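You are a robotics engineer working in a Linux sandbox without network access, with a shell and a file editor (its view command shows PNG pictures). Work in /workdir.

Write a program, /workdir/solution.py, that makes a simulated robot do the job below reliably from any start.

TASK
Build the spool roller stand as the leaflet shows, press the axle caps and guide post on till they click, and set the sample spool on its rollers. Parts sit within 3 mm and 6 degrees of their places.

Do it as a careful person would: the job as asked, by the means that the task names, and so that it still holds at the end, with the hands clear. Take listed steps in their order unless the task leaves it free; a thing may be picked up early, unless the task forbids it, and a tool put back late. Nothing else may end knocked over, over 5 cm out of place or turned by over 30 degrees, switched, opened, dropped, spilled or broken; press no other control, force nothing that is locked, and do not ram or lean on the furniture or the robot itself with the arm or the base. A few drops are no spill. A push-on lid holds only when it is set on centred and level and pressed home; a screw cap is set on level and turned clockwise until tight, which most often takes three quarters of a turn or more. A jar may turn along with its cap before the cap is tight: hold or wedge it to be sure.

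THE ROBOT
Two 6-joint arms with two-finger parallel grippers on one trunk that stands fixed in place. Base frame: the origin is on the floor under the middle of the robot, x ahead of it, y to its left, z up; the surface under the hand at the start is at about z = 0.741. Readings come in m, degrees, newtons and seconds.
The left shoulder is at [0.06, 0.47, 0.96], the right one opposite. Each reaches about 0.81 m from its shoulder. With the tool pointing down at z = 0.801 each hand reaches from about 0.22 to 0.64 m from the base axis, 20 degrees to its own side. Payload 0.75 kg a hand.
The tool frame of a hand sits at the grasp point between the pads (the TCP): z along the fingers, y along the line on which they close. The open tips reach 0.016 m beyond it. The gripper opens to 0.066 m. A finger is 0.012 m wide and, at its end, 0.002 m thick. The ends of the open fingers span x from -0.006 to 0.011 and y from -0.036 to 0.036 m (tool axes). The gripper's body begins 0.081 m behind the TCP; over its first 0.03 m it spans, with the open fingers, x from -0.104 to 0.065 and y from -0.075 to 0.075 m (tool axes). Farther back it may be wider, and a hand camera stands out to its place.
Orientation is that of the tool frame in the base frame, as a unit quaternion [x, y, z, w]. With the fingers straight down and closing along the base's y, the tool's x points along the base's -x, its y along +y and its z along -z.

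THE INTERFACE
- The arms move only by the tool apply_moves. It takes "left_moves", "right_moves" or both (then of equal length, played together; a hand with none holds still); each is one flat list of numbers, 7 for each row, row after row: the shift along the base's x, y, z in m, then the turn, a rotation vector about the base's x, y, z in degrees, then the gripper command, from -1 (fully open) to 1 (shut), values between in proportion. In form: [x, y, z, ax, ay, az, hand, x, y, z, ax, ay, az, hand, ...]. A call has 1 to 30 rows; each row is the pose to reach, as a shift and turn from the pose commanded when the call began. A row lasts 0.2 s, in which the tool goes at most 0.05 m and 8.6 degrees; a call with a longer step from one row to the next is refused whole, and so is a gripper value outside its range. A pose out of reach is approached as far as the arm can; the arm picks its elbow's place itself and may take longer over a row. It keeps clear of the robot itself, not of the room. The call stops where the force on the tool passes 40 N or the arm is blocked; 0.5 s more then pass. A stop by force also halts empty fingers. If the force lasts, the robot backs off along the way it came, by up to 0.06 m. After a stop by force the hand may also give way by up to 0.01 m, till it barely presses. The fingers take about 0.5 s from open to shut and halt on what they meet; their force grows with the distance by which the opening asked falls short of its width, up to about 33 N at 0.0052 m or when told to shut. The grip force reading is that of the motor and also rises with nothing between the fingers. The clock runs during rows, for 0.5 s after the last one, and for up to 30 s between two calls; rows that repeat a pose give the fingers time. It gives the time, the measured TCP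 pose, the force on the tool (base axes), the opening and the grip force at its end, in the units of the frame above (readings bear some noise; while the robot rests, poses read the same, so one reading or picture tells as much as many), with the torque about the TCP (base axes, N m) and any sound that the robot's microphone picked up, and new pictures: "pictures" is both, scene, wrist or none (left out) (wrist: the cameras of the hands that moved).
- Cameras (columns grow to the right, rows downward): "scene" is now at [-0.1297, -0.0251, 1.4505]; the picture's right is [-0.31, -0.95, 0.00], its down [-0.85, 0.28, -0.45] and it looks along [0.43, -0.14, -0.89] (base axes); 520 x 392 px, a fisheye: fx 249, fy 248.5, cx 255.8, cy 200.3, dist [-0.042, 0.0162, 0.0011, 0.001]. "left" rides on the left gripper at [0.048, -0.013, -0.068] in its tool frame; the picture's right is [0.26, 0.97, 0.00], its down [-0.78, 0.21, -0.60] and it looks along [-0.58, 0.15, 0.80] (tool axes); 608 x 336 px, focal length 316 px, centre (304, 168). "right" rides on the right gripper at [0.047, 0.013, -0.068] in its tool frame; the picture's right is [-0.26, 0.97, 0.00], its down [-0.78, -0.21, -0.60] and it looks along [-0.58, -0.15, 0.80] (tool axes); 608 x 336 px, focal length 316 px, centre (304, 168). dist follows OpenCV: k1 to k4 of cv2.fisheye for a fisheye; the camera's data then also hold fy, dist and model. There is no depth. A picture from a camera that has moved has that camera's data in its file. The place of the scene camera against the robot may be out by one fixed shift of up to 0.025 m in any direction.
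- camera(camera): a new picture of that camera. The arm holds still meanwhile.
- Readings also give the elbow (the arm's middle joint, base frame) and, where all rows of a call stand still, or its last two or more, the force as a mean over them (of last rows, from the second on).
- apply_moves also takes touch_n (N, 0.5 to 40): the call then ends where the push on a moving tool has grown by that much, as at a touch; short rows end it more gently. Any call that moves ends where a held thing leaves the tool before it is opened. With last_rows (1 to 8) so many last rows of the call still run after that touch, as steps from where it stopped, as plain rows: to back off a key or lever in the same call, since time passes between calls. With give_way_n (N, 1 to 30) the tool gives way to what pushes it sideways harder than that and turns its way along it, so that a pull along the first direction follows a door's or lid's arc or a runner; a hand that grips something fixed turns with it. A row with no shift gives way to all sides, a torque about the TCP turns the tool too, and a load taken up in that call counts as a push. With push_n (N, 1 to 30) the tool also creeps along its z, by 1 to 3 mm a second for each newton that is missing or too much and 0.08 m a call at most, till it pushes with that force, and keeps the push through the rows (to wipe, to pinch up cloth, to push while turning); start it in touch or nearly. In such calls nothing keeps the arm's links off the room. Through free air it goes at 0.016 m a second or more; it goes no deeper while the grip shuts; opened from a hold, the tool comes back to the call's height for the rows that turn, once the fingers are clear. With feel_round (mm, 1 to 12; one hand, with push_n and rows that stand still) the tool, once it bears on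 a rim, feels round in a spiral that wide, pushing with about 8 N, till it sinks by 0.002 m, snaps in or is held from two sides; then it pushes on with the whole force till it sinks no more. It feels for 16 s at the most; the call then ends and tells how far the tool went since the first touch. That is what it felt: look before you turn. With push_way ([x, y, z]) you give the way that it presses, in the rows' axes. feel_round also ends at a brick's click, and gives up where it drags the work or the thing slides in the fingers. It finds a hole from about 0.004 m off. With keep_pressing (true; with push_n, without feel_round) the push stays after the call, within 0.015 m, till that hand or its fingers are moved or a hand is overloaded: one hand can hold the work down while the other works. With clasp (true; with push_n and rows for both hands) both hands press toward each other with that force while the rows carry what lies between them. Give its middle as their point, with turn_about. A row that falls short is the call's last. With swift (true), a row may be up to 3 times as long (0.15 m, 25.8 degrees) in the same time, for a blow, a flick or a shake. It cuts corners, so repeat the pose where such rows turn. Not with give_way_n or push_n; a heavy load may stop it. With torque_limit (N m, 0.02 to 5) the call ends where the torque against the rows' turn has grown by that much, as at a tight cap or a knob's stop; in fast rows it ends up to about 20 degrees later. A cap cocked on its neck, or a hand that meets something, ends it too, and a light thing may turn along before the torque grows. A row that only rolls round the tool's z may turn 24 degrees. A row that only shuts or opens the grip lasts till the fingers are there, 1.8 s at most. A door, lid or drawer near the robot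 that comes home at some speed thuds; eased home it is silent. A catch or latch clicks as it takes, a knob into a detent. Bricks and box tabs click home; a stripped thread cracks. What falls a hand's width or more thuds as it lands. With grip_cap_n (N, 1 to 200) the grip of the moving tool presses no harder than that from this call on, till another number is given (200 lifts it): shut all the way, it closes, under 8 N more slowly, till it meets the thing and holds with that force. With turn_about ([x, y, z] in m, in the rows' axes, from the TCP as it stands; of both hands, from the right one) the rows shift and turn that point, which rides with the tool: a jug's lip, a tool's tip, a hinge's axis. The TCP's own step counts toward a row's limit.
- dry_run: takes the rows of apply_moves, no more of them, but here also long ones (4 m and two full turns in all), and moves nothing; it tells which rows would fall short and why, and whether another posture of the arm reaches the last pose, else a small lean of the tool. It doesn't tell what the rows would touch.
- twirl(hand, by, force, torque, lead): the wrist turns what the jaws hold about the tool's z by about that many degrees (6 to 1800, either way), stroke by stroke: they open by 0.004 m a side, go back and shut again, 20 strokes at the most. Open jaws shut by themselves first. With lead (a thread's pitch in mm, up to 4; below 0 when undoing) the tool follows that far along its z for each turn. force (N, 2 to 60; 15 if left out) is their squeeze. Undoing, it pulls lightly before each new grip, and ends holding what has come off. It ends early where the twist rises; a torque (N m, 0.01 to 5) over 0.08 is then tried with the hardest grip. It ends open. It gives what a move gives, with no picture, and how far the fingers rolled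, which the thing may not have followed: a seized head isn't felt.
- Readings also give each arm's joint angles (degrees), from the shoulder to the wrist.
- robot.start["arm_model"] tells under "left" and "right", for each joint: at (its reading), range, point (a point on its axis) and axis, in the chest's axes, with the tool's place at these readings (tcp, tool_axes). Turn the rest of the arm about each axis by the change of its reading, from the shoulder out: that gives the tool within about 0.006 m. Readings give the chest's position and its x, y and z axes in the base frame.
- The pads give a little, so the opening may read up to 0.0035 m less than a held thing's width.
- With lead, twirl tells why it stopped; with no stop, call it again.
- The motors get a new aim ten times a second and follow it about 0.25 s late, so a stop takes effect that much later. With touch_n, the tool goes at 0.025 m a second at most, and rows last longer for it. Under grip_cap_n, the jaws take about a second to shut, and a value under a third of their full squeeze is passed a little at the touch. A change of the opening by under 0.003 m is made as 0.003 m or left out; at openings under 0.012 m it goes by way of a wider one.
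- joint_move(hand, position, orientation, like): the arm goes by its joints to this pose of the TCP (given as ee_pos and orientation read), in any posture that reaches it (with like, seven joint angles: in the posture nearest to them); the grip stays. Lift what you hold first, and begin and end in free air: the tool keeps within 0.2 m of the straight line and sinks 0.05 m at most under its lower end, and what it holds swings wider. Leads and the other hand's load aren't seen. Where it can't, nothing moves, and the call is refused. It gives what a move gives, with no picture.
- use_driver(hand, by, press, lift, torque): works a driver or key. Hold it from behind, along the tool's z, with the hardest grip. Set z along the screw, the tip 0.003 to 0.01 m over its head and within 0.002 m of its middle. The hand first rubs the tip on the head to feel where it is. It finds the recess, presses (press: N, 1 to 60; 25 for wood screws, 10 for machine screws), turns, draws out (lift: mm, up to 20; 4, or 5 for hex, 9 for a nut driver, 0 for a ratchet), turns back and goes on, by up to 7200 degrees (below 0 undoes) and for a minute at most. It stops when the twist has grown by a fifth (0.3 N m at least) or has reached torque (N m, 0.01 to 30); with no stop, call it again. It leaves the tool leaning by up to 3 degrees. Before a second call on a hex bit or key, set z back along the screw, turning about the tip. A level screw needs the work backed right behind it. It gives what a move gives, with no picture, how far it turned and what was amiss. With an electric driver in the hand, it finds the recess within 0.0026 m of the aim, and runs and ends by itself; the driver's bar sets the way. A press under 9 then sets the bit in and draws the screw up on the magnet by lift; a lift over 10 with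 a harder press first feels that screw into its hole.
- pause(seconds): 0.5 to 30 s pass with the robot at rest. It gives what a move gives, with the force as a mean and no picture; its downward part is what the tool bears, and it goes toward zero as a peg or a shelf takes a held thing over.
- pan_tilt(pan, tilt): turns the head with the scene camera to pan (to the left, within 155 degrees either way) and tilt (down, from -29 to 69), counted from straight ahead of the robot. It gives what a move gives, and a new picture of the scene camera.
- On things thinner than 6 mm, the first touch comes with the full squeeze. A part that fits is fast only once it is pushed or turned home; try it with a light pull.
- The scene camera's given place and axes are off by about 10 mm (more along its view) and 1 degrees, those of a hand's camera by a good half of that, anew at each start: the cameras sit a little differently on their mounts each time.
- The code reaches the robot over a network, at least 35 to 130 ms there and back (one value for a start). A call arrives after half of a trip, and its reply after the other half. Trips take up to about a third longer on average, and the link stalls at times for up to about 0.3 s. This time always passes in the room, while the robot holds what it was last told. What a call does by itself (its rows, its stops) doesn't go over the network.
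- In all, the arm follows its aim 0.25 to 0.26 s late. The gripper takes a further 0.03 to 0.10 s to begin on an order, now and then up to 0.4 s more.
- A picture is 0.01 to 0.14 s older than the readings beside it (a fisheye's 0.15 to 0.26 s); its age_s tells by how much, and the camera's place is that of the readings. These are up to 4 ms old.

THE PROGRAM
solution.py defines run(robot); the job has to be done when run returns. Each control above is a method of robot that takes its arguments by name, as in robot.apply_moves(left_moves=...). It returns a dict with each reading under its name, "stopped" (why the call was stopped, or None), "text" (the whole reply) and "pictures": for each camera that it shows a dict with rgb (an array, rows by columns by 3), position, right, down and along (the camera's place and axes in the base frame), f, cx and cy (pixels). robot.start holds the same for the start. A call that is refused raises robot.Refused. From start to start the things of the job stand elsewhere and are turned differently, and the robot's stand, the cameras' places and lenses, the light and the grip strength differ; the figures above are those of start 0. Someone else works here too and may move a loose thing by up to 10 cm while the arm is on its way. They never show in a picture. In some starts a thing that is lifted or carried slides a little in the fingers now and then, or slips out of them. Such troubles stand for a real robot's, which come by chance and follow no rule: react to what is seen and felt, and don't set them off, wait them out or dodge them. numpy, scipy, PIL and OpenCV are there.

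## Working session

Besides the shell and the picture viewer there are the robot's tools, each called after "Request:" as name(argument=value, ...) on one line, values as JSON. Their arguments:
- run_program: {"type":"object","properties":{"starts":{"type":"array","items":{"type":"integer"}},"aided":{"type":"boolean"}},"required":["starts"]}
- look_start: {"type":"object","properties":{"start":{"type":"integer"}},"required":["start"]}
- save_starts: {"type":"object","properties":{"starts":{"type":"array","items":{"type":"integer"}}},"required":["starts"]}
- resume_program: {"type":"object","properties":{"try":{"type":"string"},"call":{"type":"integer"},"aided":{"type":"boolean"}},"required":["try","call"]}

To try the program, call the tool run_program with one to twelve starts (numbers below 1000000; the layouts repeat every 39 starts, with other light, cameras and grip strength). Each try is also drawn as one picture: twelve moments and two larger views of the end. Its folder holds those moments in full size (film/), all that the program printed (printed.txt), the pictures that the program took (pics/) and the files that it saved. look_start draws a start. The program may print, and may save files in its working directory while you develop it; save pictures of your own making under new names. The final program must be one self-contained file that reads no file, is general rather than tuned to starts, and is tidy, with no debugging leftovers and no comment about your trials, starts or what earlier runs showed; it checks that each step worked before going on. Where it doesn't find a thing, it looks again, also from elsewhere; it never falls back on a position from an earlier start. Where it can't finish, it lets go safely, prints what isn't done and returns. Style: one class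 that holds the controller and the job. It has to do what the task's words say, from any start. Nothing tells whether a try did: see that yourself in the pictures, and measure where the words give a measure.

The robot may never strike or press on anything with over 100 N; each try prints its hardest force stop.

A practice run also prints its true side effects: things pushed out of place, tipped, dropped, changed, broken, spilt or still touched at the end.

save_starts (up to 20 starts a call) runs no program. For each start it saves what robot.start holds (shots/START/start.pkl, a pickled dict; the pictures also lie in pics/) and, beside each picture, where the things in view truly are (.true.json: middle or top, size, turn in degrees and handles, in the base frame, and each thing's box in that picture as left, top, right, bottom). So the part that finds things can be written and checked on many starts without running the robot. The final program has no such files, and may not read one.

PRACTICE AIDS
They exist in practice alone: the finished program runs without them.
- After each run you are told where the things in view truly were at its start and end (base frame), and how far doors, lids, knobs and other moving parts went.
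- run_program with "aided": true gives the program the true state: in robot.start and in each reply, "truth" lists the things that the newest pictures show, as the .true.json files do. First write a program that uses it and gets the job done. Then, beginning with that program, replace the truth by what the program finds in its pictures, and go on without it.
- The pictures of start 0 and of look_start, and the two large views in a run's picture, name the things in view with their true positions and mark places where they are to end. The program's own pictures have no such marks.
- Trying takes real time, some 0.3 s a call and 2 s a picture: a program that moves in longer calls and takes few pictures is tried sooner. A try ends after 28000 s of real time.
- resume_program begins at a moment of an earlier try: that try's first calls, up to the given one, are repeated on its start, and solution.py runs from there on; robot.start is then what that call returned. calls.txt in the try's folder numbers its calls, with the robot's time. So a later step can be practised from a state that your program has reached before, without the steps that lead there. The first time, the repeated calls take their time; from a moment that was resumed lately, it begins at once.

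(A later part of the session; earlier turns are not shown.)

View /workdir/v/a.png

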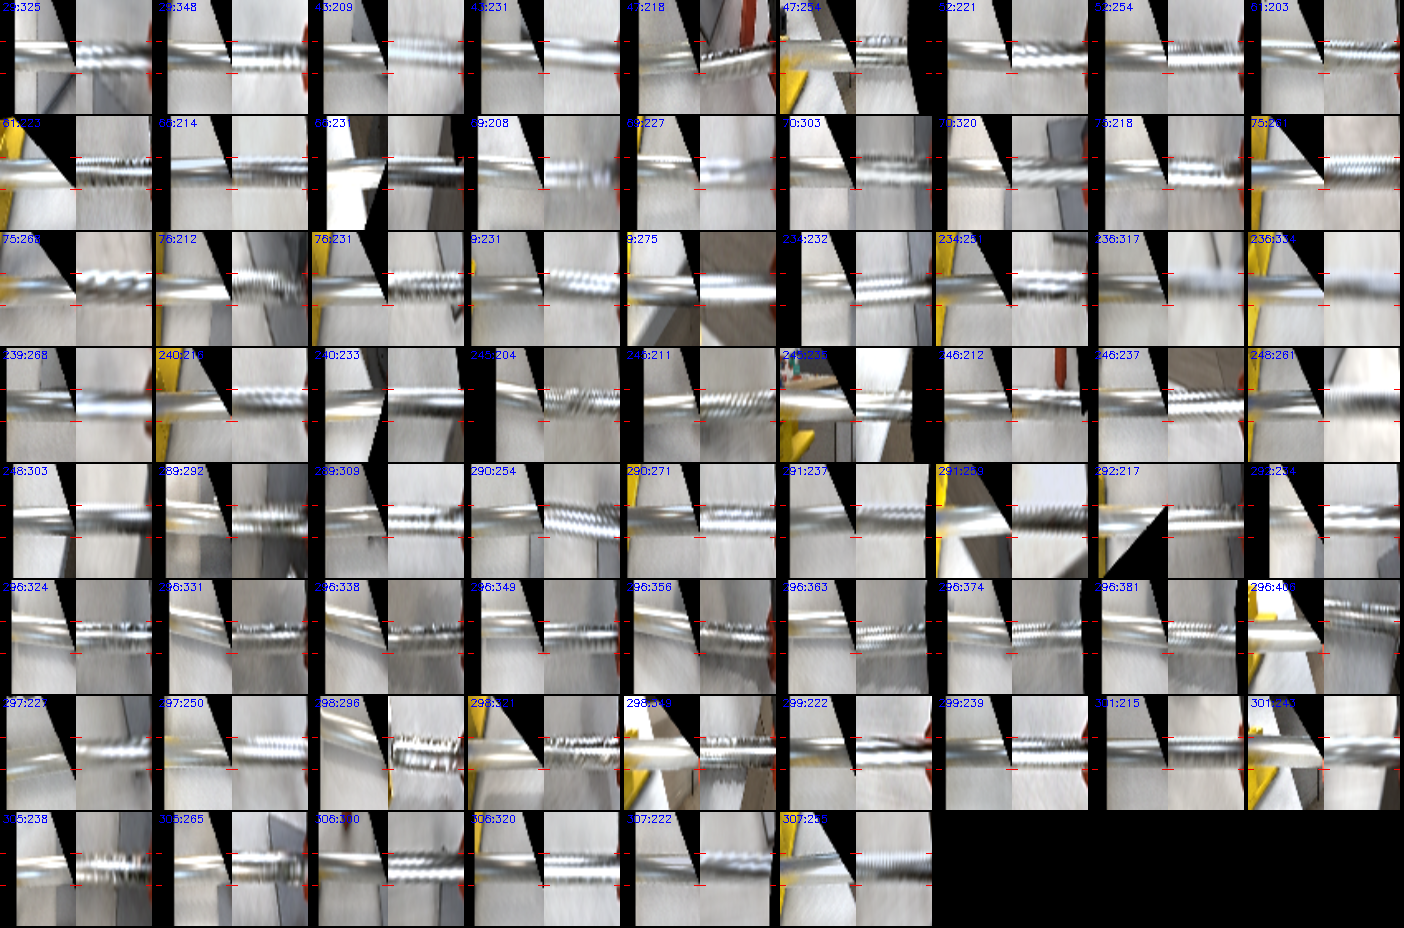

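```bash
cd /workdir && cat > /tmp/a5.py <<'E'
exec(open('/tmp/ad.py').read())
swv=np.lib.stride_tricks.sliding_window_view
old=sheen
def asym(kb,kd,th):
    def f(lines):
        sp=swv(lines,23,axis=1); a,b=sp[...,:1],sp[...,-1:]
        u=np.maximum(kb*(sp-np.maximum(a,b)),kd*np.minimum(abs(sp-a),abs(sp-b))).max(2)
        return cv2.blur(np.minimum(u,1)@np.hanning(23)/11,(7,1))[:,3:-3]-th
    return f
def ripple(sig,k,th):
    def f(lines):
        g=lines.mean(2); r=abs(g-cv2.GaussianBlur(g,(0,1),sig))
        return cv2.blur(swv(np.minimum(k*r,1),23,axis=1)@np.hanning(23)/11,(7,1))[:,3:-3]-th
    return f
def morph(w,k,th):
    def f(lines):
        K=np.ones((1,w),np.uint8); r=(cv2.morphologyEx(lines,cv2.MORPH_CLOSE,K)-cv2.morphologyEx(lines,cv2.MORPH_OPEN,K)).max(2)
        return cv2.blur(swv(np.minimum(k*r,1),23,axis=1)@np.hanning(23)/11,(7,1))[:,3:-3]-th
    return f
def mix(f,g): return lambda l:(f(l)+g(l))/2
def test(name,f,full=False,verbose=False):
    global sheen; sheen=f; E=[];Su=[]
    for s in D:
        b,t,V,F=s['b'],s['t'],s['V'],s['F']
        if full: t.pose=F['guess']; r=b.recheck(t,V,F['a'][0]) or Record(pose=F['guess'],support=0)
        else: r=b.match(t,V,F['guess'],F['a'][0],(8,5,3,2))
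        E.append(b.base.pose[:3,:3].T@(r.pose[:3,3]-s['truth'])/MM); Su.append(r.support); s['r']=r
    E=np.array(E); m=np.median(E,0); n=norm(E[:,1:],axis=1); n2=norm((E-m)[:,1:],axis=1)
    print(name,'median',m.round(1),'pct',np.percentile(n,[50,75,90,100]).round(1),'unbiased',np.percentile(n2,[50,75,90,100]).round(1),'>2.5:',(n>2.5).sum(),'sup',np.percentile(Su,[0,10,50]).round(2),flush=True)
    if verbose: print([(s['tag'][9:],s['i'],e.round(1).tolist()) for s,e,x in zip(D,E,n) if x>2.5])
if __name__=='__main__':
  test('old',old)
  for a in (10,3,.3),(10,5,.35),(5,5,.3),(5,3,.2),(3,3,.15): test(f'asym{a}',asym(*a))
  for a in (2,20,.3),(3,15,.3),(3,8,.2),(1.5,40,.35): test(f'ripple{a}',ripple(*a))
  for a in (7,8,.35),(9,6,.35),(13,5,.35),(9,3,.2),(13,3,.25): test(f'morph{a}',morph(*a))
E
time python3 /tmp/a5.py
```

```text
old median [ 0.1 -0.7 -0.2] pct [ 1.4  2.5  6.6 11.2] unbiased [ 1.4  2.7  6.4 10.9] >2.5: 18 sup [0.35 0.67 0.8 ]
asym(10, 3, 0.3) median [ 0.1 -0.3 -0.1] pct [1.3 2.  2.8 7.9] unbiased [1.3 1.7 2.9 7.9] >2.5: 10 sup [0.55 0.69 0.81]
asym(10, 5, 0.35) median [ 0.1 -0.5 -0.2] pct [1.3 2.2 4.3 8.6] unbiased [1.4 2.2 4.1 8.4] >2.5: 14 sup [0.63 0.71 0.82]
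asym(5, 5, 0.3) median [ 0.1 -0.6 -0.2] pct [ 1.5  3.   6.4 10.6] unbiased [ 1.4  2.9  6.2 10.4] >2.5: 19 sup [0.56 0.68 0.81]
asym(5, 3, 0.2) median [ 0.1 -0.2 -0.2] pct [1.5 2.  3.1 8.1] unbiased [1.4 2.  3.1 8.2] >2.5: 10 sup [0.56 0.7  0.81]
asym(3, 3, 0.15) median [ 0.1 -0.4 -0.2] pct [1.6 2.3 4.3 8.9] unbiased [1.4 2.3 4.  8.8] >2.5: 15 sup [0.56 0.69 0.81]
ripple(2, 20, 0.3) median [0.1 0.1 0.9] pct [1.4 2.  2.4 4.2] unbiased [1.3 1.7 2.6 5. ] >2.5: 7 sup [0.6  0.66 0.77]
ripple(3, 15, 0.3) median [0.2 0.1 0.6] pct [1.6 2.1 2.6 3.9] unbiased [1.4 2.1 2.7 4.2] >2.5: 10 sup [0.45 0.61 0.74]
ripple(3, 8, 0.2) median [0.1 0.3 0.8] pct [1.6 2.1 2.7 4.3] unbiased [1.2 1.8 2.8 4.8] >2.5: 12 sup [0.5  0.66 0.77]
ripple(1.5, 40, 0.35) median [0.1 0.1 0.8] pct [1.4 2.  2.7 4.3] unbiased [1.3 1.7 2.7 4.9] >2.5: 8 sup [0.59 0.65 0.78]
morph(7, 8, 0.35) median [ 0.2 -0.2  0.6] pct [1.5 2.2 3.5 4.9] unbiased [1.5 2.  3.2 4.3] >2.5: 14 sup [0.48 0.63 0.78]
morph(9, 6, 0.35) median [ 0.1 -0.3  0.4] pct [1.4 2.  3.  6.1] unbiased [1.4 1.8 3.2 5.6] >2.5: 12 sup [0.47 0.68 0.8 ]
morph(13, 5, 0.35) median [ 0.1 -0.5  0.2] pct [1.2 2.  3.7 6.1] unbiased [1.3 1.8 3.4 5.6] >2.5: 14 sup [0.4  0.68 0.82]
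morph(9, 3, 0.2) median [ 0.2 -0.1  0.6] pct [1.6 2.1 2.9 4.4] unbiased [1.4 1.8 2.8 4.9] >2.5: 9 sup [0.54 0.66 0.78]
morph(13, 3, 0.25) median [ 0.1 -0.3  0.2] pct [1.4 2.1 3.3 4.6] unbiased [1.4 1.9 3.3 5. ] >2.5: 12 sup [0.54 0.67 0.82]
real	0m47.204s
user	0m46.817s
sys	0m0.239s
```

```bash
cd /workdir && cat > /tmp/a6.py <<'E'
__name__='x'; exec(open('/tmp/a5.py').read())
T={'m1':mix(ripple(2,20,.3),asym(10,3,.3)),'m2':mix(ripple(2,20,.3),asym(10,2,.25)),'m3':mix(ripple(2,20,.3),asym(5,2,.2)),'m4':mix(ripple(2,30,.35),asym(10,3,.3)),'a':asym(10,2,.25),'r':ripple(2,20,.3),'m5':mix(ripple(2,20,.3),old), 'r2':ripple(2,20,.2)}
for k in sys.argv[1:]:
    test(k,T[k]); test(k+' full',T[k],True,True)
E
(python3 /tmp/a6.py m1 m2 m3 r2 > /tmp/o1 & python3 /tmp/a6.py m4 a r m5 > /tmp/o2; wait); cat /tmp/o1 /tmp/o2
```

```text
m1 median [0.1 0.  0.1] pct [1.4 1.9 2.4 4.3] unbiased [1.3 2.  2.4 4.4] >2.5: 6 sup [0.6  0.74 0.82]
m1 full median [ 0.2 -0.   0.1] pct [1.3 1.9 2.5 4.3] unbiased [1.3 1.9 2.5 4.5] >2.5: 8 sup [0.68 0.76 0.82]
[('43', 209, [0.4, 2.3, -1.4]), ('47', 218, [1.4, -1.7, 2.3]), ('291', 237, [0.5, 2.7, -3.3]), ('291', 259, [-0.5, 0.5, -2.6]), ('296', 331, [-0.9, 0.5, 2.8]), ('296', 338, [-1.6, 0.6, 2.4]), ('296', 356, [0.6, 0.4, 3.1]), ('297', 250, [-0.2, -2.4, 2.4])]
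m2 median [0.1 0.  0.3] pct [1.3 2.  2.4 4.6] unbiased [1.3 2.  2.3 4.7] >2.5: 5 sup [0.61 0.7  0.82]
m2 full median [0.3 0.  0.2] pct [1.3 2.  2.5 4.6] unbiased [1.3 2.1 2.4 4.7] >2.5: 7 sup [0.68 0.73 0.82]
[('43', 209, [0.5, 2.4, -1.1]), ('47', 218, [1.4, -1.6, 2.3]), ('291', 237, [0.3, 2.9, -3.5]), ('291', 259, [-0.5, 0.5, -2.6]), ('296', 331, [-0.9, 0.6, 2.9]), ('296', 356, [0.6, 0.4, 3.1]), ('297', 250, [-0.2, -2.4, 2.4])]
m3 median [0.1 0.1 0.2] pct [1.3 2.  2.4 4.6] unbiased [1.3 2.  2.4 4.7] >2.5: 6 sup [0.61 0.72 0.81]
m3 full median [0.3 0.  0.2] pct [1.4 2.  2.5 4.6] unbiased [1.4 2.  2.5 4.8] >2.5: 7 sup [0.69 0.76 0.82]
[('47', 218, [1.3, -1.9, 2.6]), ('291', 237, [0.5, 2.9, -3.6]), ('291', 259, [-0.6, 0.5, -2.6]), ('296', 331, [-0.9, 0.8, 2.7]), ('296', 356, [0.6, 0.5, 2.9]), ('297', 250, [-0.2, -2.7, 2.8]), ('306', 300, [-0.4, 2.1, 1.3])]
r2 median [0.1 0.1 0.9] pct [1.4 2.  2.5 4.3] unbiased [1.3 1.7 2.6 5.1] >2.5: 7 sup [0.62 0.66 0.77]
r2 full median [0.2 0.1 0.9] pct [1.4 2.  2.6 3.8] unbiased [1.3 1.8 2.7 4.3] >2.5: 8 sup [0.63 0.71 0.78]
[('47', 218, [1.3, -2.0, 2.6]), ('236', 317, [1.7, 1.7, -3.1]), ('236', 334, [-0.9, -2.1, -1.4]), ('291', 237, [0.4, 2.9, -2.4]), ('291', 259, [-0.4, -0.5, -2.7]), ('296', 331, [-0.8, 0.8, 2.5]), ('297', 227, [0.7, -2.2, 1.9]), ('297', 250, [-0.1, -2.7, 2.5])]
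m4 median [ 0.1 -0.1  0. ] pct [1.3 2.  2.5 7.3] unbiased [1.3 1.9 2.5 7.2] >2.5: 7 sup [0.6  0.72 0.83]
m4 full median [0.2 0.  0.1] pct [1.3 2.  2.5 4.3] unbiased [1.3 2.  2.5 4.4] >2.5: 8 sup [0.69 0.76 0.83]
[('43', 209, [0.4, 2.3, -1.4]), ('47', 218, [1.4, -1.5, 2.2]), ('291', 237, [0.5, 2.6, -3.4]), ('291', 259, [-0.5, 0.5, -2.5]), ('296', 331, [-0.9, 0.5, 2.8]), ('296', 338, [-1.6, 0.5, 2.5]), ('296', 356, [0.5, 0.3, 3.1]), ('297', 250, [-0.2, -1.8, 1.8])]
a median [0.2 0.  0.1] pct [1.3 1.9 2.5 4.4] unbiased [1.2 1.9 2.6 4.5] >2.5: 9 sup [0.57 0.66 0.78]
a full median [0.3 0.1 0.1] pct [1.3 2.  2.6 9.7] unbiased [1.3 2.1 2.6 9.7] >2.5: 12 sup [0.63 0.7  0.79]
[('43', 209, [0.6, 5.8, -7.7]), ('47', 254, [-0.4, -4.1, -1.7]), ('245', 204, [-1.2, 0.3, 2.7]), ('245', 211, [-3.0, 0.5, 2.5]), ('291', 237, [0.5, 2.7, -3.5]), ('291', 259, [-0.5, 0.7, -2.4]), ('296', 331, [-1.0, 0.2, 3.4]), ('296', 338, [-1.6, 0.2, 3.0]), ('296', 356, [0.5, 0.4, 3.2]), ('296', 363, [-0.3, -0.2, 2.6]), ('296', 374, [-0.2, 2.2, 1.4]), ('307', 222, [1.1, 1.9, -1.7])]
r median [0.1 0.1 0.9] pct [1.4 2.  2.4 4.2] unbiased [1.3 1.7 2.6 5. ] >2.5: 7 sup [0.6  0.66 0.77]
r full median [0.2 0.1 0.9] pct [1.4 2.  2.6 4. ] unbiased [1.3 1.7 2.7 4.7] >2.5: 8 sup [0.6  0.71 0.79]
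[('47', 218, [1.3, -2.1, 2.6]), ('236', 317, [1.6, 2.0, -3.4]), ('236', 334, [-0.9, -2.1, -1.4]), ('291', 237, [0.4, 2.9, -2.4]), ('291', 259, [-0.4, -0.5, -2.7]), ('296', 331, [-0.8, 0.8, 2.5]), ('297', 227, [0.7, -2.2, 1.9]), ('297', 250, [-0.1, -2.7, 2.5])]
m5 median [ 0.2 -0.2  0.4] pct [1.3 1.8 2.6 7.6] unbiased [1.3 1.9 2.5 7.1] >2.5: 8 sup [0.63 0.73 0.82]
m5 full median [ 0.2 -0.2  0.2] pct [1.2 1.8 2.6 7.7] unbiased [1.3 1.8 2.4 7.3] >2.5: 8 sup [0.71 0.74 0.82]
[('47', 218, [1.3, -2.2, 2.5]), ('291', 237, [0.3, 2.5, -2.9]), ('291', 259, [-0.5, 0.3, -2.5]), ('296', 331, [-0.8, 0.4, 2.6]), ('296', 338, [-1.8, -4.6, 5.5]), ('296', 356, [0.6, 0.4, 2.6]), ('296', 363, [-0.7, -4.7, 6.1]), ('297', 250, [-0.1, -2.6, 2.3])]
```

```bash
cd /workdir && python3 - <<'E'
exec(open('tools/ed.py').read())
fn('sheen','''
def sheen(lines):
    """How much each place along the lines looks like the middle of a shaft that is eight steps thick.

    A shaft has no outline, as its sides mirror the table. Its top is streaked and unlike the ground on
    both sides, whereas its shadow is smooth and only a little darker.
    """
    spans = np.lib.stride_tricks.sliding_window_view(lines, 23, axis=1)
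    sides = np.array([spans - spans[..., :1], spans - spans[..., -1:]])
    unlike = np.maximum(10 * sides.min(0), 3 * abs(sides).min(0)).max(2)
    streaks = 20 * abs(lines.mean(2) - cv2.GaussianBlur(lines.mean(2), (0, 1), 2))
    signs = np.minimum([unlike, np.lib.stride_tricks.sliding_window_view(streaks, 23, axis=1)], 1).mean(0)
    return cv2.blur(signs @ np.hanning(23) / 11, (7, 1))[:, 3:-3] - 0.3
''')
E
cat > /tmp/a7.py <<'E'
exec(open('/tmp/ad.py').read())
seen=set()
for s in D:
    b,t,V,F=s['b'],s['t'],s['V'],s['F']; B=b.base.pose
    ang=lambda c:round(np.degrees(np.arctan2(*(B[:3,:3].T@(c-F['pose'][:3,3]))[1:])))
    a0,a1=[ang(v.camera[:3,3]) for v in V]
    if abs(a0-a1)>45 or (s['tag'],round(a0/15)) in seen: continue
    seen.add((s['tag'],round(a0/15)))
    arm=b.arms[F['views'][0][1]]; o=b.other(arm); arm.load=t
    o.pose=PARKED[o.side]
    for a in (arm,o): a.q=inverse(a.side,a.pose)
    way=B[:3,0]; tool=pose(-way*103*MM)@arm.pose; sight=tool[:3,:3]@(FINGERTIPS-arm.mount[:3,3]); point=apply(F['guess'],-52*MM*X)-way*RUN_UP; sides=np.cross([way,-way],sight)
    out=[]
    for w in (6,12,24):
        tools,costs=b.viewpoints(o,point,0.16+AXLE.shape.radius); costs+=0.1*norm(inverse(o.side,tools)-o.q,axis=1); c0=costs.copy()
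        costs-=w*(unit((tools@o.mount)[:,:3,3]-point)@unit(sides).T).max(1)
        got=[]; b.travel=lambda a,T:got.append(T); b.set_fingers=lambda *a:0
        b.go_first(o,point,tools,costs,hand_bodies(tool,OPEN)+hand_bodies(tool@BACK_OFF,OPEN))
        T=got[0]; k=np.argmin(abs(tools-T).sum((1,2))); c=(T@o.mount)[:3,3]; out.append((ang(c),round(norm(c-point)*1000),round(float(c0[k]),1)))
    print(s['tag'],s['i'],a0,a1,out,'base',B[:2,3],round(np.degrees(np.arctan2(B[1,0],B[0,0]))),flush=True)
E
time python3 /tmp/a7.py
```

```text
103_start47 218 -25 -58 [(-57, 217, 1.5), (-60, 347, 2.4), (-60, 347, 2.4)] base [ 0.34 -0.  ] -120
103_start61 203 -19 -49 [(-49, 271, 1.2), (-59, 347, 2.4), (-59, 347, 2.4)] base [ 0.32 -0.04] -105
103_start66 214 -26 -51 [(-51, 271, 1.4), (-60, 347, 2.4), (-60, 347, 2.4)] base [ 0.32 -0.02] -120
103_start9 231 -24 -49 [(-49, 271, 1.1), (-59, 347, 2.3), (-59, 347, 2.3)] base [ 0.34 -0.04] -106
104_start236 317 -22 -49 [(-49, 347, 1.8), (-59, 455, 3.3), (-59, 455, 3.3)] base [ 0.32 -0.02] -104
104_start240 233 4 -33 [(-34, 217, 0.3), (-48, 347, 1.8), (-48, 347, 1.8)] base [0.35 0.03] -128
104_start245 204 -23 -61 [(-61, 347, 2.4), (-61, 347, 2.4), (-61, 347, 2.4)] base [0.32 0.02] -121
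104_start246 212 -29 -60 [(-50, 271, 1.4), (-50, 271, 1.4), (-60, 455, 3.4)] base [0.38 0.  ] -105
104_start248 303 -15 -50 [(-50, 217, 0.8), (-60, 271, 1.8), (-60, 271, 1.8)] base [0.39 0.03] -137
106_start291 237 -28 -58 [(-58, 271, 1.6), (-58, 271, 1.6), (-58, 271, 1.7)] base [0.38 0.  ] -104
106_start292 217 -8 32 [(32, 217, 1.0), (32, 217, 1.0), (46, 217, 3.1)] base [0.4  0.06] -90
106_start296 324 -21 -51 [(-50, 271, 1.6), (-57, 271, 1.8), (-60, 455, 3.4)] base [0.34 0.02] -120
106_start296 331 -27 -56 [(-56, 271, 1.8), (-56, 271, 1.8), (-60, 455, 3.4)] base [0.34 0.02] -120
106_start297 227 -22 -50 [(-50, 271, 1.2), (-59, 347, 2.4), (-59, 347, 2.4)] base [ 0.32 -0.02] -106
106_start301 215 -20 -57 [(-57, 217, 1.5), (-57, 217, 1.5), (-60, 455, 3.4)] base [0.34 0.02] -120
106_start307 222 -21 -49 [(-49, 271, 1.1), (-59, 347, 2.4), (-59, 347, 2.4)] base [ 0.35 -0.04] -105
real	0m7.824s
user	0m7.513s
sys	0m0.279s
```

```bash
cd /workdir && python3 tools/ev.py 106_start307 1700 2500 "post|trouble|width|TEXT|base" | cut -c1-150 | head -75
```

```text
1705 f264 reac base .67/418 d [-.8 1.5 -.9 -.3 0 -.7] err[5.2 -.3 .4] 
1718 f265 reac base .56/389 d [.4 -1 .2 -.2 .1 .7] err[5.6 -1.2 .6] 
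1828 f266 lies base .81/578 d [1.7 1.3 .7 0 0 -3] err[6.3 -1.9 1.2] 
1833 f267 tie base .84/529 d [-1.5 .5 -.2 .2 .1 -.3] err[4.8 -1.4 1] 
1839 f269 lies base .88/636 d [-.1 -.3 0 .4 .1 -.2] err[6.2 -2.2 1.2] 
1842 f270 tie base .75/367 d [-1.4 1.2 -.2 .1 .1 -.3] err[4.8 -1 1] 
1858 width 19.1 grasp err [.2 .5 -.1 0 .4 -.1] 
1874 f273 gaug base .84/435 d [0 -.6 -.3 0 -.1 -.1] err[6.2 -2.9 1] 
1874 f274 gaug base .54/315 d [-.7 1.4 -.8 0 0 0] err[5.5 -1.5 .2] 
1874 f275 gaug base .70/183 d [0 0 .2 0 -.1 -.2] err[5.5 -1.5 .4] 
1874 f276 tie base .85/435 d [.6 -1.1 .3 0 0 .2] err[6.1 -2.6 .7] 
1897 f278 lies base .81/577 d [1 -.4 .4 .2 -.3 0] err[6.5 -1.8 .8] 
1904 f279 tie base .72/469 d [-1.1 1.2 .5 -.1 -.1 .2] err[5.4 -.6 1.3] 
1908 f281 reac base .57/299 d [-1 .5 0 .1 -.1 .7] err[5.5 -1.4 .9] 
1924 TEXT heard: snap 
1940 f282 lies base .76/582 d [1.3 -.4 -.1 .3 0 -1.2] err[6.8 -1.8 .8] 
1947 f283 tie base .75/473 d [-1.6 1.1 0 0 -.1 .7] err[5.2 -.6 .8] 
1952 f285 lies base .80/599 d [-1 -.1 -.2 .1 .1 .2] err[5.8 -1.9 .6] 
1957 f286 tie base .81/557 d [-.7 .1 -.1 -.2 0 .3] err[5.1 -1.7 .5] 
1973 width 19.1 grasp err [.6 .3 -.1 -.1 .1 -.1] 
1988 f289 gaug base .84/502 d [.2 -.6 0 -.2 .1 .3] err[5.9 -2.5 .7] 
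1988 f290 gaug base .71/354 d [-.3 1 0 .1 -.1 0] err[5.6 -1.5 .6] 
1988 f291 gaug base .80/237 d [0 .3 .4 -.1 .1 0] err[5.6 -1.1 1] 
1988 f292 tie base .84/500 d [.3 -1.6 -.2 -.1 .1 0] err[5.9 -2.7 .8] 
2016 f294 lies base .87/699 d [0 -1.1 0 0 -.3 0] err[5.6 -1.2 1] 
2019 f295 tie base .79/656 d [-.3 .4 -.8 -.1 0 .2] err[5.3 -.9 .3] 
2023 f297 reac base .66/464 d [-.5 1 -.4 .2 0 .1] err[5.1 -.2 .6] 
2038 TEXT heard: snap 
2053 f298 lies base .83/417 d [.5 -1.3 .3 -.1 .2 -.2] err[5.6 -1.5 .9] 
2057 f299 tie base .84/577 d [-.4 .7 -.7 -.3 -.2 .4] err[5.2 -.8 .3] 
2057 > seize guide post guide post 
2063 f301 seiz guide post .97/117 d [-.6 -.5 -.3 0 -.1 -.6] err[5.7 -1.4 1.2] 
2063 > close_on right guide post 
2072 width 11.5 grasp err [.5 .5 .8 0 -.3 0] 
2075 > line_up right guide post 
2086 f302 gaug base .76/350 d [.9 .3 -.4 .1 0 .4] err[6.5 -1.1 .5] 
2086 f303 gaug base .75/492 d [-1.1 0 -.1 .1 -.1 -.2] err[5.4 -1.2 .4] 
2086 f304 gaug base .68/373 d [-.3 -.1 -.1 .2 .1 .2] err[5.1 -1.2 .2] 
2086 f305 tie base .77/349 d [1.6 0 -.1 0 0 .1] err[6.7 -1.3 .1] 
2086 f306 insp guide post .89/149 d [.1 .4 -.9 -.5 -.6 -3.5] err[6 -1.6 1.6] tilt 1 
2104 > line_up right guide post 
2114 f307 gaug base .78/349 d [.9 -.2 -.3 0 0 -.1] err[6 -1.5 -.1] 
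2114 f308 gaug base .72/477 d [-.6 .4 .3 .2 -.3 0] err[5.4 -1.1 .2] 
2114 f309 gaug base .64/372 d [-.1 -.3 -.1 .3 0 .2] err[5.2 -1.4 .1] 
2114 f310 tie base .78/348 d [.8 0 -.3 -.1 .1 -.1] err[6.1 -1.4 -.2] 
2114 f311 insp guide post .89/149 d [-.4 -.4 .5 -.1 -.1 -.4] err[5.1 -2.5 2] 
2135 > line_up right guide post 
2146 f312 gaug base .79/348 d [.2 .2 -.3 -.1 .1 -.1] err[5.5 -1.2 -.2] 
2146 f313 gaug base .72/464 d [-.3 .3 .5 .1 -.2 0] err[5.2 -1 .3] 
2146 f314 gaug base .66/381 d [-.1 -.2 -.3 .2 0 .2] err[5.1 -1.2 0] 
2146 f315 tie base .78/347 d [.5 -.1 -.2 -.2 .1 -.2] err[5.5 -1.2 -.2] 
2146 f316 insp guide post .91/153 d [-.4 -.8 -.1 -2.7 1.6 .1] err[5.8 -2.5 1.8] tilt 2 
2164 trouble: 10 the guide post does not go in 
2170 f317 insp guide post .97/101 d [-.8 -.2 .2 -1.5 2.1 .9] err[4.8 -2.3 .1] tilt 3 
2185 f318 conf base .83/612 d [0 .3 .1 -.1 0 -.1] err[5.1 -.9 .1] 
2185 > seize guide post guide post 
2189 f319 seiz guide post .99/116 d [-.4 .5 -.2 .1 0 1.6] err[5.3 -1.9 1] 
2189 > close_on right guide post 
2196 width 11.5 grasp err [-.2 .1 .1 0 -.5 0] 
2200 > line_up right guide post 
2211 f320 gaug base .78/345 d [.4 -.1 -.4 -.1 .2 .2] err[5.5 -.9 -.3] 
2211 f321 gaug base .71/493 d [-.7 -.1 .2 0 -.3 0] err[4.8 -1 -.1] 
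2211 f322 gaug base .71/371 d [.1 -.3 0 .2 .1 .1] err[4.8 -1.3 -.1] 
2211 f323 tie base .79/347 d [.6 .4 -.3 -.1 .2 -.2] err[5.5 -.9 -.4] 
2211 f324 insp guide post .90/150 d [.2 -.2 -.2 -.2 -.7 -3.3] err[5.6 -2.3 1.9] tilt 1 
2229 > line_up right guide post 
2239 f325 gaug base .79/349 d [.5 .4 -.3 -.1 .1 -.4] err[5.4 -.9 -.4] 
2239 f326 gaug base .69/482 d [-.1 .1 .5 0 -.3 .1] err[5.3 -.8 .1] 
2239 f327 gaug base .67/383 d [0 -.4 -.2 .2 .1 .1] err[5.2 -1.2 -.1] 
2239 f328 tie base .79/350 d [.1 .4 -.3 -.1 .2 -.2] err[5.4 -.8 -.4] 
2239 f329 insp guide post .91/156 d [-.2 -.4 0 -1.5 .8 -1] err[5.4 -3 2.1] tilt 1 
2263 > line_up right guide post 
2275 f330 gaug base .76/350 d [.1 .7 -.2 -.2 .2 -.4] err[5.3 -1.5 -.3] 
2275 f331 gaug base .73/463 d [-.1 .3 .4 0 -.3 0] err[5.2 -1.3 .1] 
2275 f332 gaug base .73/379 d [-.2 -.2 -.3 .3 .1 .1] err[5 -1.5 -.2] 
```

```bash
cd /workdir && python3 tools/ev.py 106_start307 2275 2440 "post|trouble|width|TEXT|seat|feed" y| cut -c1-150 | head -30; cat > /tmp/p1.py <<'E'
exec(open('/workdir/tools/replay.py').read())
L=load('106_start307')
for i,lo,hi in (306,2086,2104),(311,2114,2135),(324,2211,2229):
    b,t,V,F=restore(L,i); B=b.base.pose; G=inv(F['hands']['right'][0])@F['pose']
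    print(i,'cams',[(apply(inv(B@STEPS[10].seat),v.camera[:3,3])/MM).round() for v in V])
    for d in L['drv']:
        if lo<d[0]<=hi:
            A,C=[inv(B@STEPS[10].seat)@forward('right',q)@G for q in (d[4],d[5])]
            print(d[0],(apply(A,-33*MM*Z)/MM+33*Z).round(1),(apply(C,-33*MM*Z)/MM+33*Z).round(1),(twist(C@inv(A))[3:]/DEG).round(1),np.round(d[10]))
E
python3 /tmp/p1.py;  python3 tools/fits.py 106_start307 4 3 350x420 306 324
```

```text
2275 f334 insp guide post .91/159 d [-.2 -.4 -.2 -1.9 1.3 -.1] err[5.2 -1.9 1.9] yaw 55/-121 tilt 1 
2292 trouble: 10 the guide post does not go in 
2301 f335 insp guide post .84/104 d [-.3 -.2 -.2 -1.3 2 .3] err[7 -2.3 .9] yaw 30/-145 tilt 2 
2315 > seize guide post guide post 
2319 f337 seiz guide post .99/116 d [-.3 .9 0 0 0 3.1] err[5 -1.9 1] yaw -147/-146 
2319 > close_on right guide post 
2333 width 11.5 grasp err [-.6 .1 -.1 .2 -.3 0] 
2337 > line_up right guide post 
2347 f342 insp guide post .90/148 d [.2 -.3 -.3 -.6 -.8 -3.4] err[5.3 -2.2 2.7] yaw -129/-126 tilt 2 
2366 > line_up right guide post 
2377 f347 insp guide post .91/158 d [-.4 -.3 .1 -1 1.2 2.5] err[5.5 -2.4 2.4] yaw -123/-122 
2407 f350 lies guide post .95/141 d [1.9 2 -.9 -.5 1 .2] err[5.8 -2 .7] yaw -125/-125 
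2407 seat 10 [-1.3 .7 1.8] 1 
2425 dbg feed 0:1.3 
2426 dbg feed 1:-.3 
2427 dbg feed 1:-1.6 
2428 dbg feed 2:-1.5 [-.7 0] 
2429 dbg feed 4:-1.5 
2430 dbg feed 6:-1.7 
2431 dbg feed 8:-1.7 
2432 dbg feed 10:-1.6 
2433 dbg feed 12:-1.8 
2434 dbg feed 13:-1.7 
2435 dbg feed 15:-1.8 
2436 dbg feed 17:-1.8 [.5 0] 
2437 TEXT heard: snap 
2437 dbg feed 19:-2.8 
306 cams [array([ 58., -12., 107.]), array([-100., -217.,  177.])]
2088 [-0.  0. 19.] [-1.5  0.3 19.5] [-0.1  0.4 -0. ] [ 4.  9. -3.]
2089 [ 0.  0. 19.] [-1.  -0.4 19.5] [-0.1  0.2 -0. ] [-2. -2.  1.]
2090 [-0.5 -0.2 17.3] [-0.1 -0.4 16.4] [-0.1 -0.1 -0. ] [-2. -3.  2.]
2091 [-0. -0. 15.] [-1.3  0.1 15.7] [-0.1  0.3 -0.1] [-2. -3.  1.]
2092 [-0. -0. 15.] [-0.6  0.3 14.9] [-0.   0.1 -0.1] [0. 0. 2.]
2093 [-0.  -0.   9.8] [-0.6 -0.6 12.3] [-0.2  0.2  0.2] [-1. -4.  4.]
2094 [-0.  -0.   6.5] [-0.2  0.7 10.7] [-0.   0.1  0.1] [-5. -7.  6.]
2095 [-2.2  0.   6.5] [-0.3  0.7 10.7] [ 0.1 -0.3 -0.2] [-4. -8.  7.]
2097 [2.2 0.  6.5] [-0.2  0.6 10.9] [ 0.   0.3 -0.1] [ 4.  7. -1.]
2099 [0.  2.2 6.5] [-0.5  0.7 10.6] [-0.2  0.2 -0. ] [-4. -6.  7.]
2101 [ 0.  -2.2  6.5] [-0.3  0.7 10.6] [-0.1  0.1 -0.3] [-3. -8.  7.]
2102 [-0.2  0.5 14.1] [-0.4  0.6 14. ] [ 0.2 -0.   0.1] [ 3.  3. -4.]
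2103 [-0.1  0.2 17.5] [-0.7 -0.5 18.8] [-0.2  0.2  0.1] [ 2.  5. -3.]
2104 [-0.  0. 21.] [-0.8  0.6 21.7] [ 0.2  0.2 -0.1] [-3. -8.  0.]
311 cams [array([ 60.,  -6., 106.]), array([-100., -216.,  176.])]
2115 [-0. -0. 19.] [ 0.6 -0.5 17.8] [-0.1 -0.2  0.1] [-3. -5.  0.]
2116 [-0. -0. 19.] [ 1.4  1.7 17.5] [ 0.2 -0.4 -0.3] [ 1.  2. -4.]
2117 [-0. -0. 19.] [ 0.3 -0.2 19.8] [-0.2 -0.1 -0.2] [ 1.  2. -4.]
2118 [ 0.2 -0.1 17.4] [-0.7 -0.3 18. ] [-0.   0.2  0.2] [-1. -3.  1.]
2119 [-0. -0. 15.] [-1.8 -0.4 16.4] [-0.1  0.4  0. ] [-1. -1.  2.]
2120 [-0. -0. 15.] [ 1.9  0.5 13.3] [ 0.1 -0.5  0.1] [-1. -2.  1.]
2121 [-0. -0. 15.] [ 0.2  0.2 15.6] [-0.1 -0.  -0.3] [ 2.  3. -2.]
2123 [0.  0.  9.8] [-0.2  0.4 11.1] [ 0.1 -0.1 -0.1] [1. 2. 9.]
2125 [-0.  -0.   6.5] [-0.3  0.4 11.2] [0.1 0.1 0. ] [-3. -9.  7.]
2126 [-2.2  0.   6.5] [-2.6 -0.1 11.4] [-0.   0.2 -0. ] [-1. -4.  8.]
2128 [2.2 0.  6.5] [-2.5  0.1 11.7] [-0.2  1.2  0. ] [ 5.  8. -1.]
2130 [0.  2.2 6.5] [-2.6  0.1 11.3] [-0.1  0.5  0.2] [-3. -5.  4.]
2132 [ 0.  -2.2  6.5] [-2.7  0.1 11.1] [ 0.   0.6 -0.2] [-0. -2.  4.]
2133 [-1.8  0.1 14.4] [-0.6  0.3 13.5] [ 0.1 -0.3  0.1] [ 1.  2. -3.]
2134 [-0.9  0.  17.7] [-0.5  0.3 17.5] [ 0.1 -0.1  0.1] [ 1.  2. -4.]
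2135 [ 0.  0. 21.] [ 0.2 -0.2 20.7] [-0.   0.1 -0.1] [-3. -7.  0.]
324 cams [array([ 59., -12., 105.]), array([-103., -217.,  176.])]
2212 [-0. -0. 19.] [ 0.2  0.7 18. ] [ 0.  -0.1 -0.4] [-3. -5.  1.]
2213 [-0. -0. 19.] [ 0.1  0.8 19.8] [0.1 0.  0.2] [ 3.  5. -3.]
2214 [ 0.   0.4 17.4] [-0.9  0.1 18.1] [0.1 0.2 0.1] [-1. -3.  1.]
2215 [-0. -0. 15.] [ 0.1 -0.5 14.6] [-0.1 -0.1  0.1] [-2. -5.  2.]
2216 [-0.  -0.   9.8] [-1.2 -0.4 12.8] [-0.1  0.3  0. ] [-1. -3.  4.]
2217 [-0.  -0.   6.5] [-1.4 -0.4 12.8] [-0.1  0.4  0. ] [-4. -8.  9.]
2219 [-2.2  0.   6.5] [-3.2 -0.6 12.6] [-0.1  0.3  0.1] [-3. -6.  9.]
2221 [2.2 0.  6.5] [-2.1  0.5 11.6] [ 0.   0.9 -0. ] [ 5.  8. -0.]
2223 [0.  2.2 6.5] [-2.4  0.4 11.3] [-0.1  0.7  0.2] [-3. -4.  6.]
2225 [ 0.  -2.2  6.5] [-2.3  0.5 11.3] [ 0.   0.4 -0.2] [1. 0. 8.]
2226 [-1.6  0.3 14.5] [-0.9  0.7 13.8] [ 0.1 -0.2 -0. ] [ 1.  3. -3.]
2227 [-0.8  0.2 17.8] [-1.1  0.6 18.5] [ 0.1  0.1 -0.1] [ 3.  5. -4.]
2229 [-0.  0. 21.] [-1.   0.3 22.1] [ 0.   0.1 -0. ] [-4. -7.  1.]
```

View /workdir/v/a.png

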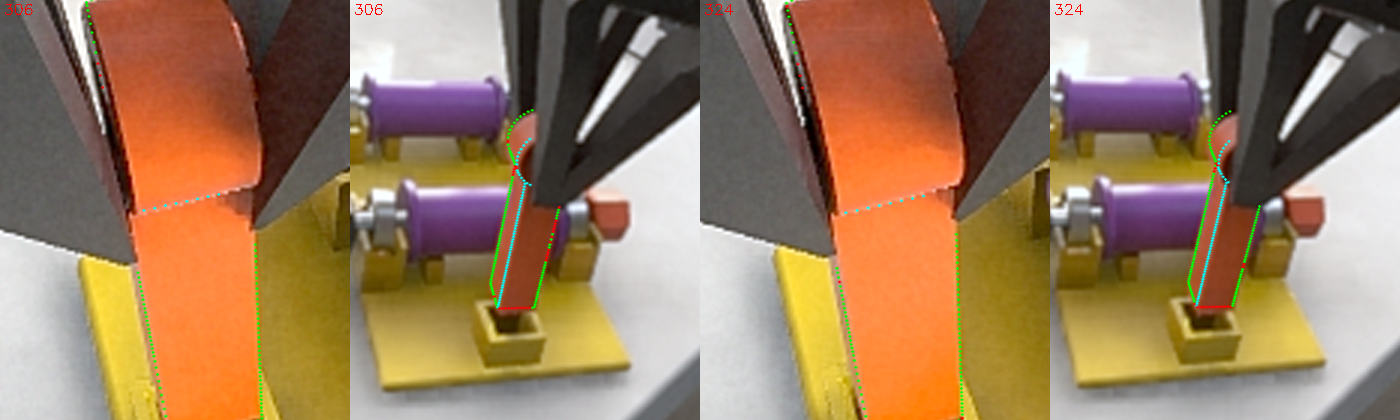

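```bash
cd /workdir && cat > /tmp/p2.py <<'E'
exec(open('/workdir/tools/replay.py').read())
import re
for d in sorted(glob.glob('/workdir/runs/10[346]_start*')):
    tag=d.split('/')[-1]
    if not os.path.exists(d+'/log.pkl'): continue
    ev=open(d+'/ev.txt').read().split('\n'); ids=[int(m.group(1)) for k,l in enumerate(ev) for m in [re.search(r'fit (\d+) insp guide post \S+ ',l)] if m and 'tie base' in ev[k-1]]
    if not ids: continue
    L=load(tag); b,t,V,F=restore(L,ids[0]); out=[]
    tr=sum([x['things'] if isinstance(x,dict) else x for x in [L['calls'][v[0]][2]['truth'] for v in F['views']]],[])
    ax=[x for x in tr if x['name']=='filament guide post'][0]; bs=[x for x in tr if x['name']=='roller stand base'][0]
    p=np.array(bs['centre']); p[2]=bs['foot_top_z'][0]; truth=np.array(ax['centre'])+b.base.pose[:3,3]-p
    for sp in (1.5,.5,1.5,2,5,1.5),(1.5,.5,1.5,2,5,.3),(1.5,.5,1.5,.3,5,.3):
        r=b.match(t,V,F['guess'],certainty(sp,F['guess'],F['views'][0][3]@pose(FINGERTIPS)),(8,5,3,2)); T=inv(b.base.pose)@r.pose
        out+=['|',round(r.support,2),round((np.degrees(np.arctan2(T[1,0],T[0,0]))-ax['yaw']+bs['yaw']+45)%90-45,1),(b.base.pose[:3,:3].T@(r.pose[:3,3]-truth)/MM)[:2].round(1),(T[:2,2]/DEG).round(1)]
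    print(tag[9:],len(ids),ax['tilt'],*out)
E
python3 /tmp/p2.py; python3 tools/ev.py 106_start291 1950 2184 "spool|trouble|width|TEXT|seat|>" | cut -c1-150 | head -40
```

```text
29 1 1 | 0.76 0.8 [-1.1  0.1] [-0.5  0.7] | 0.76 0.5 [-1.  0.] [-0.4  0.6] | 0.77 0.4 [-1. -0.] [-0.4  0.4]
47 1 1 | 0.93 -2.0 [ 0.4 -0.6] [-0.3  0.4] | 0.84 -0.2 [ 0.4 -0.7] [-0.4  0.3] | 0.83 -0.2 [ 0.4 -0.8] [-0.3  0.1]
52 1 1 | 0.8 0.2 [-0.1 -0.2] [-0.9  0. ] | 0.8 -0.1 [-0.1 -0.2] [-1.   0.1] | 0.79 -0.1 [-0.1 -0.2] [-1.   0.2]
61 1 1 | 0.82 0.6 [0.2 0.1] [0.3 0.5] | 0.83 -0.4 [0.2 0.1] [0.2 0.5] | 0.82 -0.3 [0.2 0.1] [0.2 0.3]
66 1 1 | 0.61 -1.4 [0.4 0.8] [-0.8  1.4] | 0.6 -0.7 [0.5 0.9] [-0.6  1.2] | 0.6 -0.9 [0.5 0.6] [-0.6  0.4]
69 1 1 | 0.88 1.0 [-0.9  1. ] [-0.1  0.6] | 0.88 0.2 [-0.8  1.1] [-0.1  0.5] | 0.84 0.2 [-0.8  0.9] [-0.  -0.1]
70 1 1 | 0.84 0.4 [-0.1 -0.2] [-0.7  1.1] | 0.82 0.2 [-0.1 -0.2] [-0.7  1.1] | 0.83 0.1 [-0.1 -0.2] [-0.7  0.6]
76 1 1 | 0.83 0.1 [ 1.3 -0.3] [0.7 0.3] | 0.83 0.7 [ 1.3 -0.3] [0.7 0.1] | 0.83 0.7 [ 1.3 -0.3] [0.7 0.1]
9 1 1 | 0.78 0.3 [0.6 0.6] [-1.1  0.6] | 0.78 -0.0 [0.7 0.6] [-1.1  0.6] | 0.77 -0.0 [0.6 0.6] [-1.1  0.4]
234 1 0 | 0.83 0.9 [-0.6  0.1] [ 0.7 -0.2] | 0.84 -0.2 [-0.6  0. ] [ 0.6 -0.1] | 0.83 -0.2 [-0.6  0. ] [0.7 0. ]
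236 1 0 | 0.72 -0.4 [ 1.2 -0.2] [-0.4  0.1] | 0.72 -1.7 [ 1.3 -0.2] [-0.3 -0.1] | 0.72 -1.7 [ 1.2 -0.2] [-0.3 -0.2]
240 1 1 | 0.73 -0.0 [ 0.  -0.2] [0.7 0.2] | 0.73 -0.1 [ 0.1 -0.2] [0.7 0.2] | 0.73 -0.1 [ 0.  -0.2] [0.7 0.2]
245 1 4 | 0.95 0.0 [ 0.2 -1. ] [-3.5 -0.6] | 0.96 -0.2 [ 0.2 -1. ] [-3.5 -0.6] | 0.95 -0.1 [ 0.2 -1. ] [-3.5 -0.5]
246 1 1 | 0.76 0.8 [0.5 0.1] [-0.3 -0.6] | 0.74 -0.1 [0.5 0.1] [-0.3 -0.6] | 0.75 -0.0 [0.5 0.2] [-0.4 -0.3]
248 1 1 | 0.77 0.3 [-1.4  0.4] [0.2 1.3] | 0.78 1.0 [-1.4  0.4] [0.2 1.3] | 0.77 1.0 [-1.5  0.4] [0.2 1. ]
289 1 1 | 0.87 0.3 [-0.4 -0.8] [-0.   0.3] | 0.86 0.1 [-0.4 -0.8] [-0.   0.3] | 0.86 0.1 [-0.4 -0.8] [-0.1  0.1]
290 1 1 | 0.78 1.3 [-0.7  0.7] [ 0.6 -0.7] | 0.78 0.6 [-0.6  0.7] [ 0.6 -0.7] | 0.78 0.5 [-0.6  0.7] [ 0.6 -0.7]
291 1 0 | 0.96 -1.0 [0.1 0.6] [-0.1  0.5] | 0.96 -0.9 [0.1 0.6] [-0.1  0.5] | 0.96 -0.9 [0.1 0.6] [-0.1  0.4]
292 1 1 | 0.78 0.1 [-0.6 -0.3] [-1.4  0. ] | 0.77 0.7 [-0.6 -0.3] [-1.3  0.1] | 0.79 0.8 [-0.7 -0.3] [-1.6 -0. ]
297 1 0 | 0.78 -0.2 [ 0.3 -0.5] [0.3 0.3] | 0.78 -0.5 [ 0.3 -0.5] [0.4 0.3] | 0.78 -0.5 [ 0.3 -0.5] [0.3 0.3]
298 1 2 | 0.79 -0.9 [-0.1 -0.8] [-0.9  1.4] | 0.76 0.2 [-0.2 -0.9] [-1.   1.4] | 0.79 -0.2 [-0.2 -1. ] [-1.   0.8]
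299 1 1 | 0.78 -0.8 [-0.8 -0. ] [-1.3 -0.2] | 0.78 -0.7 [-0.8 -0. ] [-1.3 -0.3] | 0.82 -0.7 [-0.7 -0. ] [-1.3  0.3]
301 1 0 | 0.79 0.7 [ 1.1 -1.1] [-0.4  0.2] | 0.79 0.3 [ 1.1 -1.1] [-0.4  0.3] | 0.78 0.3 [ 1.1 -1.1] [-0.4  0.3]
305 1 1 | 0.82 -0.4 [-0.1  0.6] [ 0.8 -1.2] | 0.83 -0.4 [-0.1  0.6] [ 0.8 -1.2] | 0.82 -0.3 [-0.2  0.6] [ 1.  -0.9]
306 1 0 | 0.82 0.0 [1.3 0.1] [0.5 0.3] | 0.83 -0.5 [1.2 0. ] [0.5 0.3] | 0.8 -0.5 [1.3 0.1] [0.5 0.4]
307 8 1 | 0.89 -3.9 [-0.2  0.9] [-0.5 -1. ] | 0.75 -0.6 [-0.2  0.7] [-0.4 -0.8] | 0.73 -0.5 [-0.1  0.8] [-0.4 -0.3]
1959 > seize guide post guide post 
1963 > close_on right guide post 
1972 width 11.5 grasp err [-.5 .6 0 -.2 .3 .2] 
1976 > line_up right guide post 
2000 > release right 
2006 > mount 10 
2015 seat 10 [.2 .2 1.8] .8 
2015 > press_home 10 .0017595801034911746 
2036 TEXT heard: snap 
2036 > release right 
2045 > mount 10 
2052 seat 10 [.2 .1 .2] .8 
2052 > mount 11 
2059 seat 4 [.2 .4 0] .1 
2066 seat 5 [.6 .6 .5] .5 
2066 > seize spool spool 
2072 f324 seiz spool .99/71 d [0 -.1 .1 -.1 0 0] err[14.5 .4 -2.1] tilt 90 
2072 > close_on right spool 
2086 width 44.8 grasp err [.2 .2 .3 0 0 -.2] 
2089 > line_up right spool 
2090 TEXT stopped in row 6 (right hand): the held thing left the tool; the commanded pose is now the measured one 
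2092 trouble: 11 stopped in row 6 (right hand): the held thing left the tool; the commanded pose is now the measured one 
2092 > free_hands 
2092 > release right 
2101 > mount 11 
2101 > refind spool 
2101 > find spool 
2104 sfit 326 sightings spool .77/127 d [-9.5 14.6 .3 .1 0 13.9] err[14.6 -.1 -6.1] tilt 90 
2104 sfit 327 sightings spool .74/127 d [-9.5 14.5 .3 .2 0 13.8] err[14.6 -.1 -6] tilt 90 
2104 sfit 328 sightings spool .09/101 d [.5 2.9 0 0 0 .4] err[18.2 -13.6 -6.3] tilt 90 
2107 f329 find spool .69/123 d [-.4 -.4 .4 .1 0 .1] err[14.2 -.5 -5.7] tilt 90 
2107 sfit 330 sightings spool .15/131 d [1.1 1.8 0 0 0 2.8] err[14.6 -25.6 -6.4] tilt 90 
2107 sfit 331 sightings spool .15/131 d [1 1.8 0 0 0 2.8] err[14.6 -25.6 -6.4] tilt 90 
2107 sfit 332 sightings spool .17/102 d [-3.5 6.4 -.1 0 0 -8.1] err[10 -21 -6.4] tilt 90 
2114 seat 4 [-.1 .4 .2] .5 
2120 seat 5 [.5 .6 .4] .6 
2120 > seize spool spool 
2126 f339 seiz spool .76/70 d [2.7 1 .3 0 0 -.1] err[16.9 .5 -5.4] tilt 90 
2126 > close_on right spool 
2133 width 44.8 grasp err [-.5 .6 .4 -.3 0 -.1] 
```

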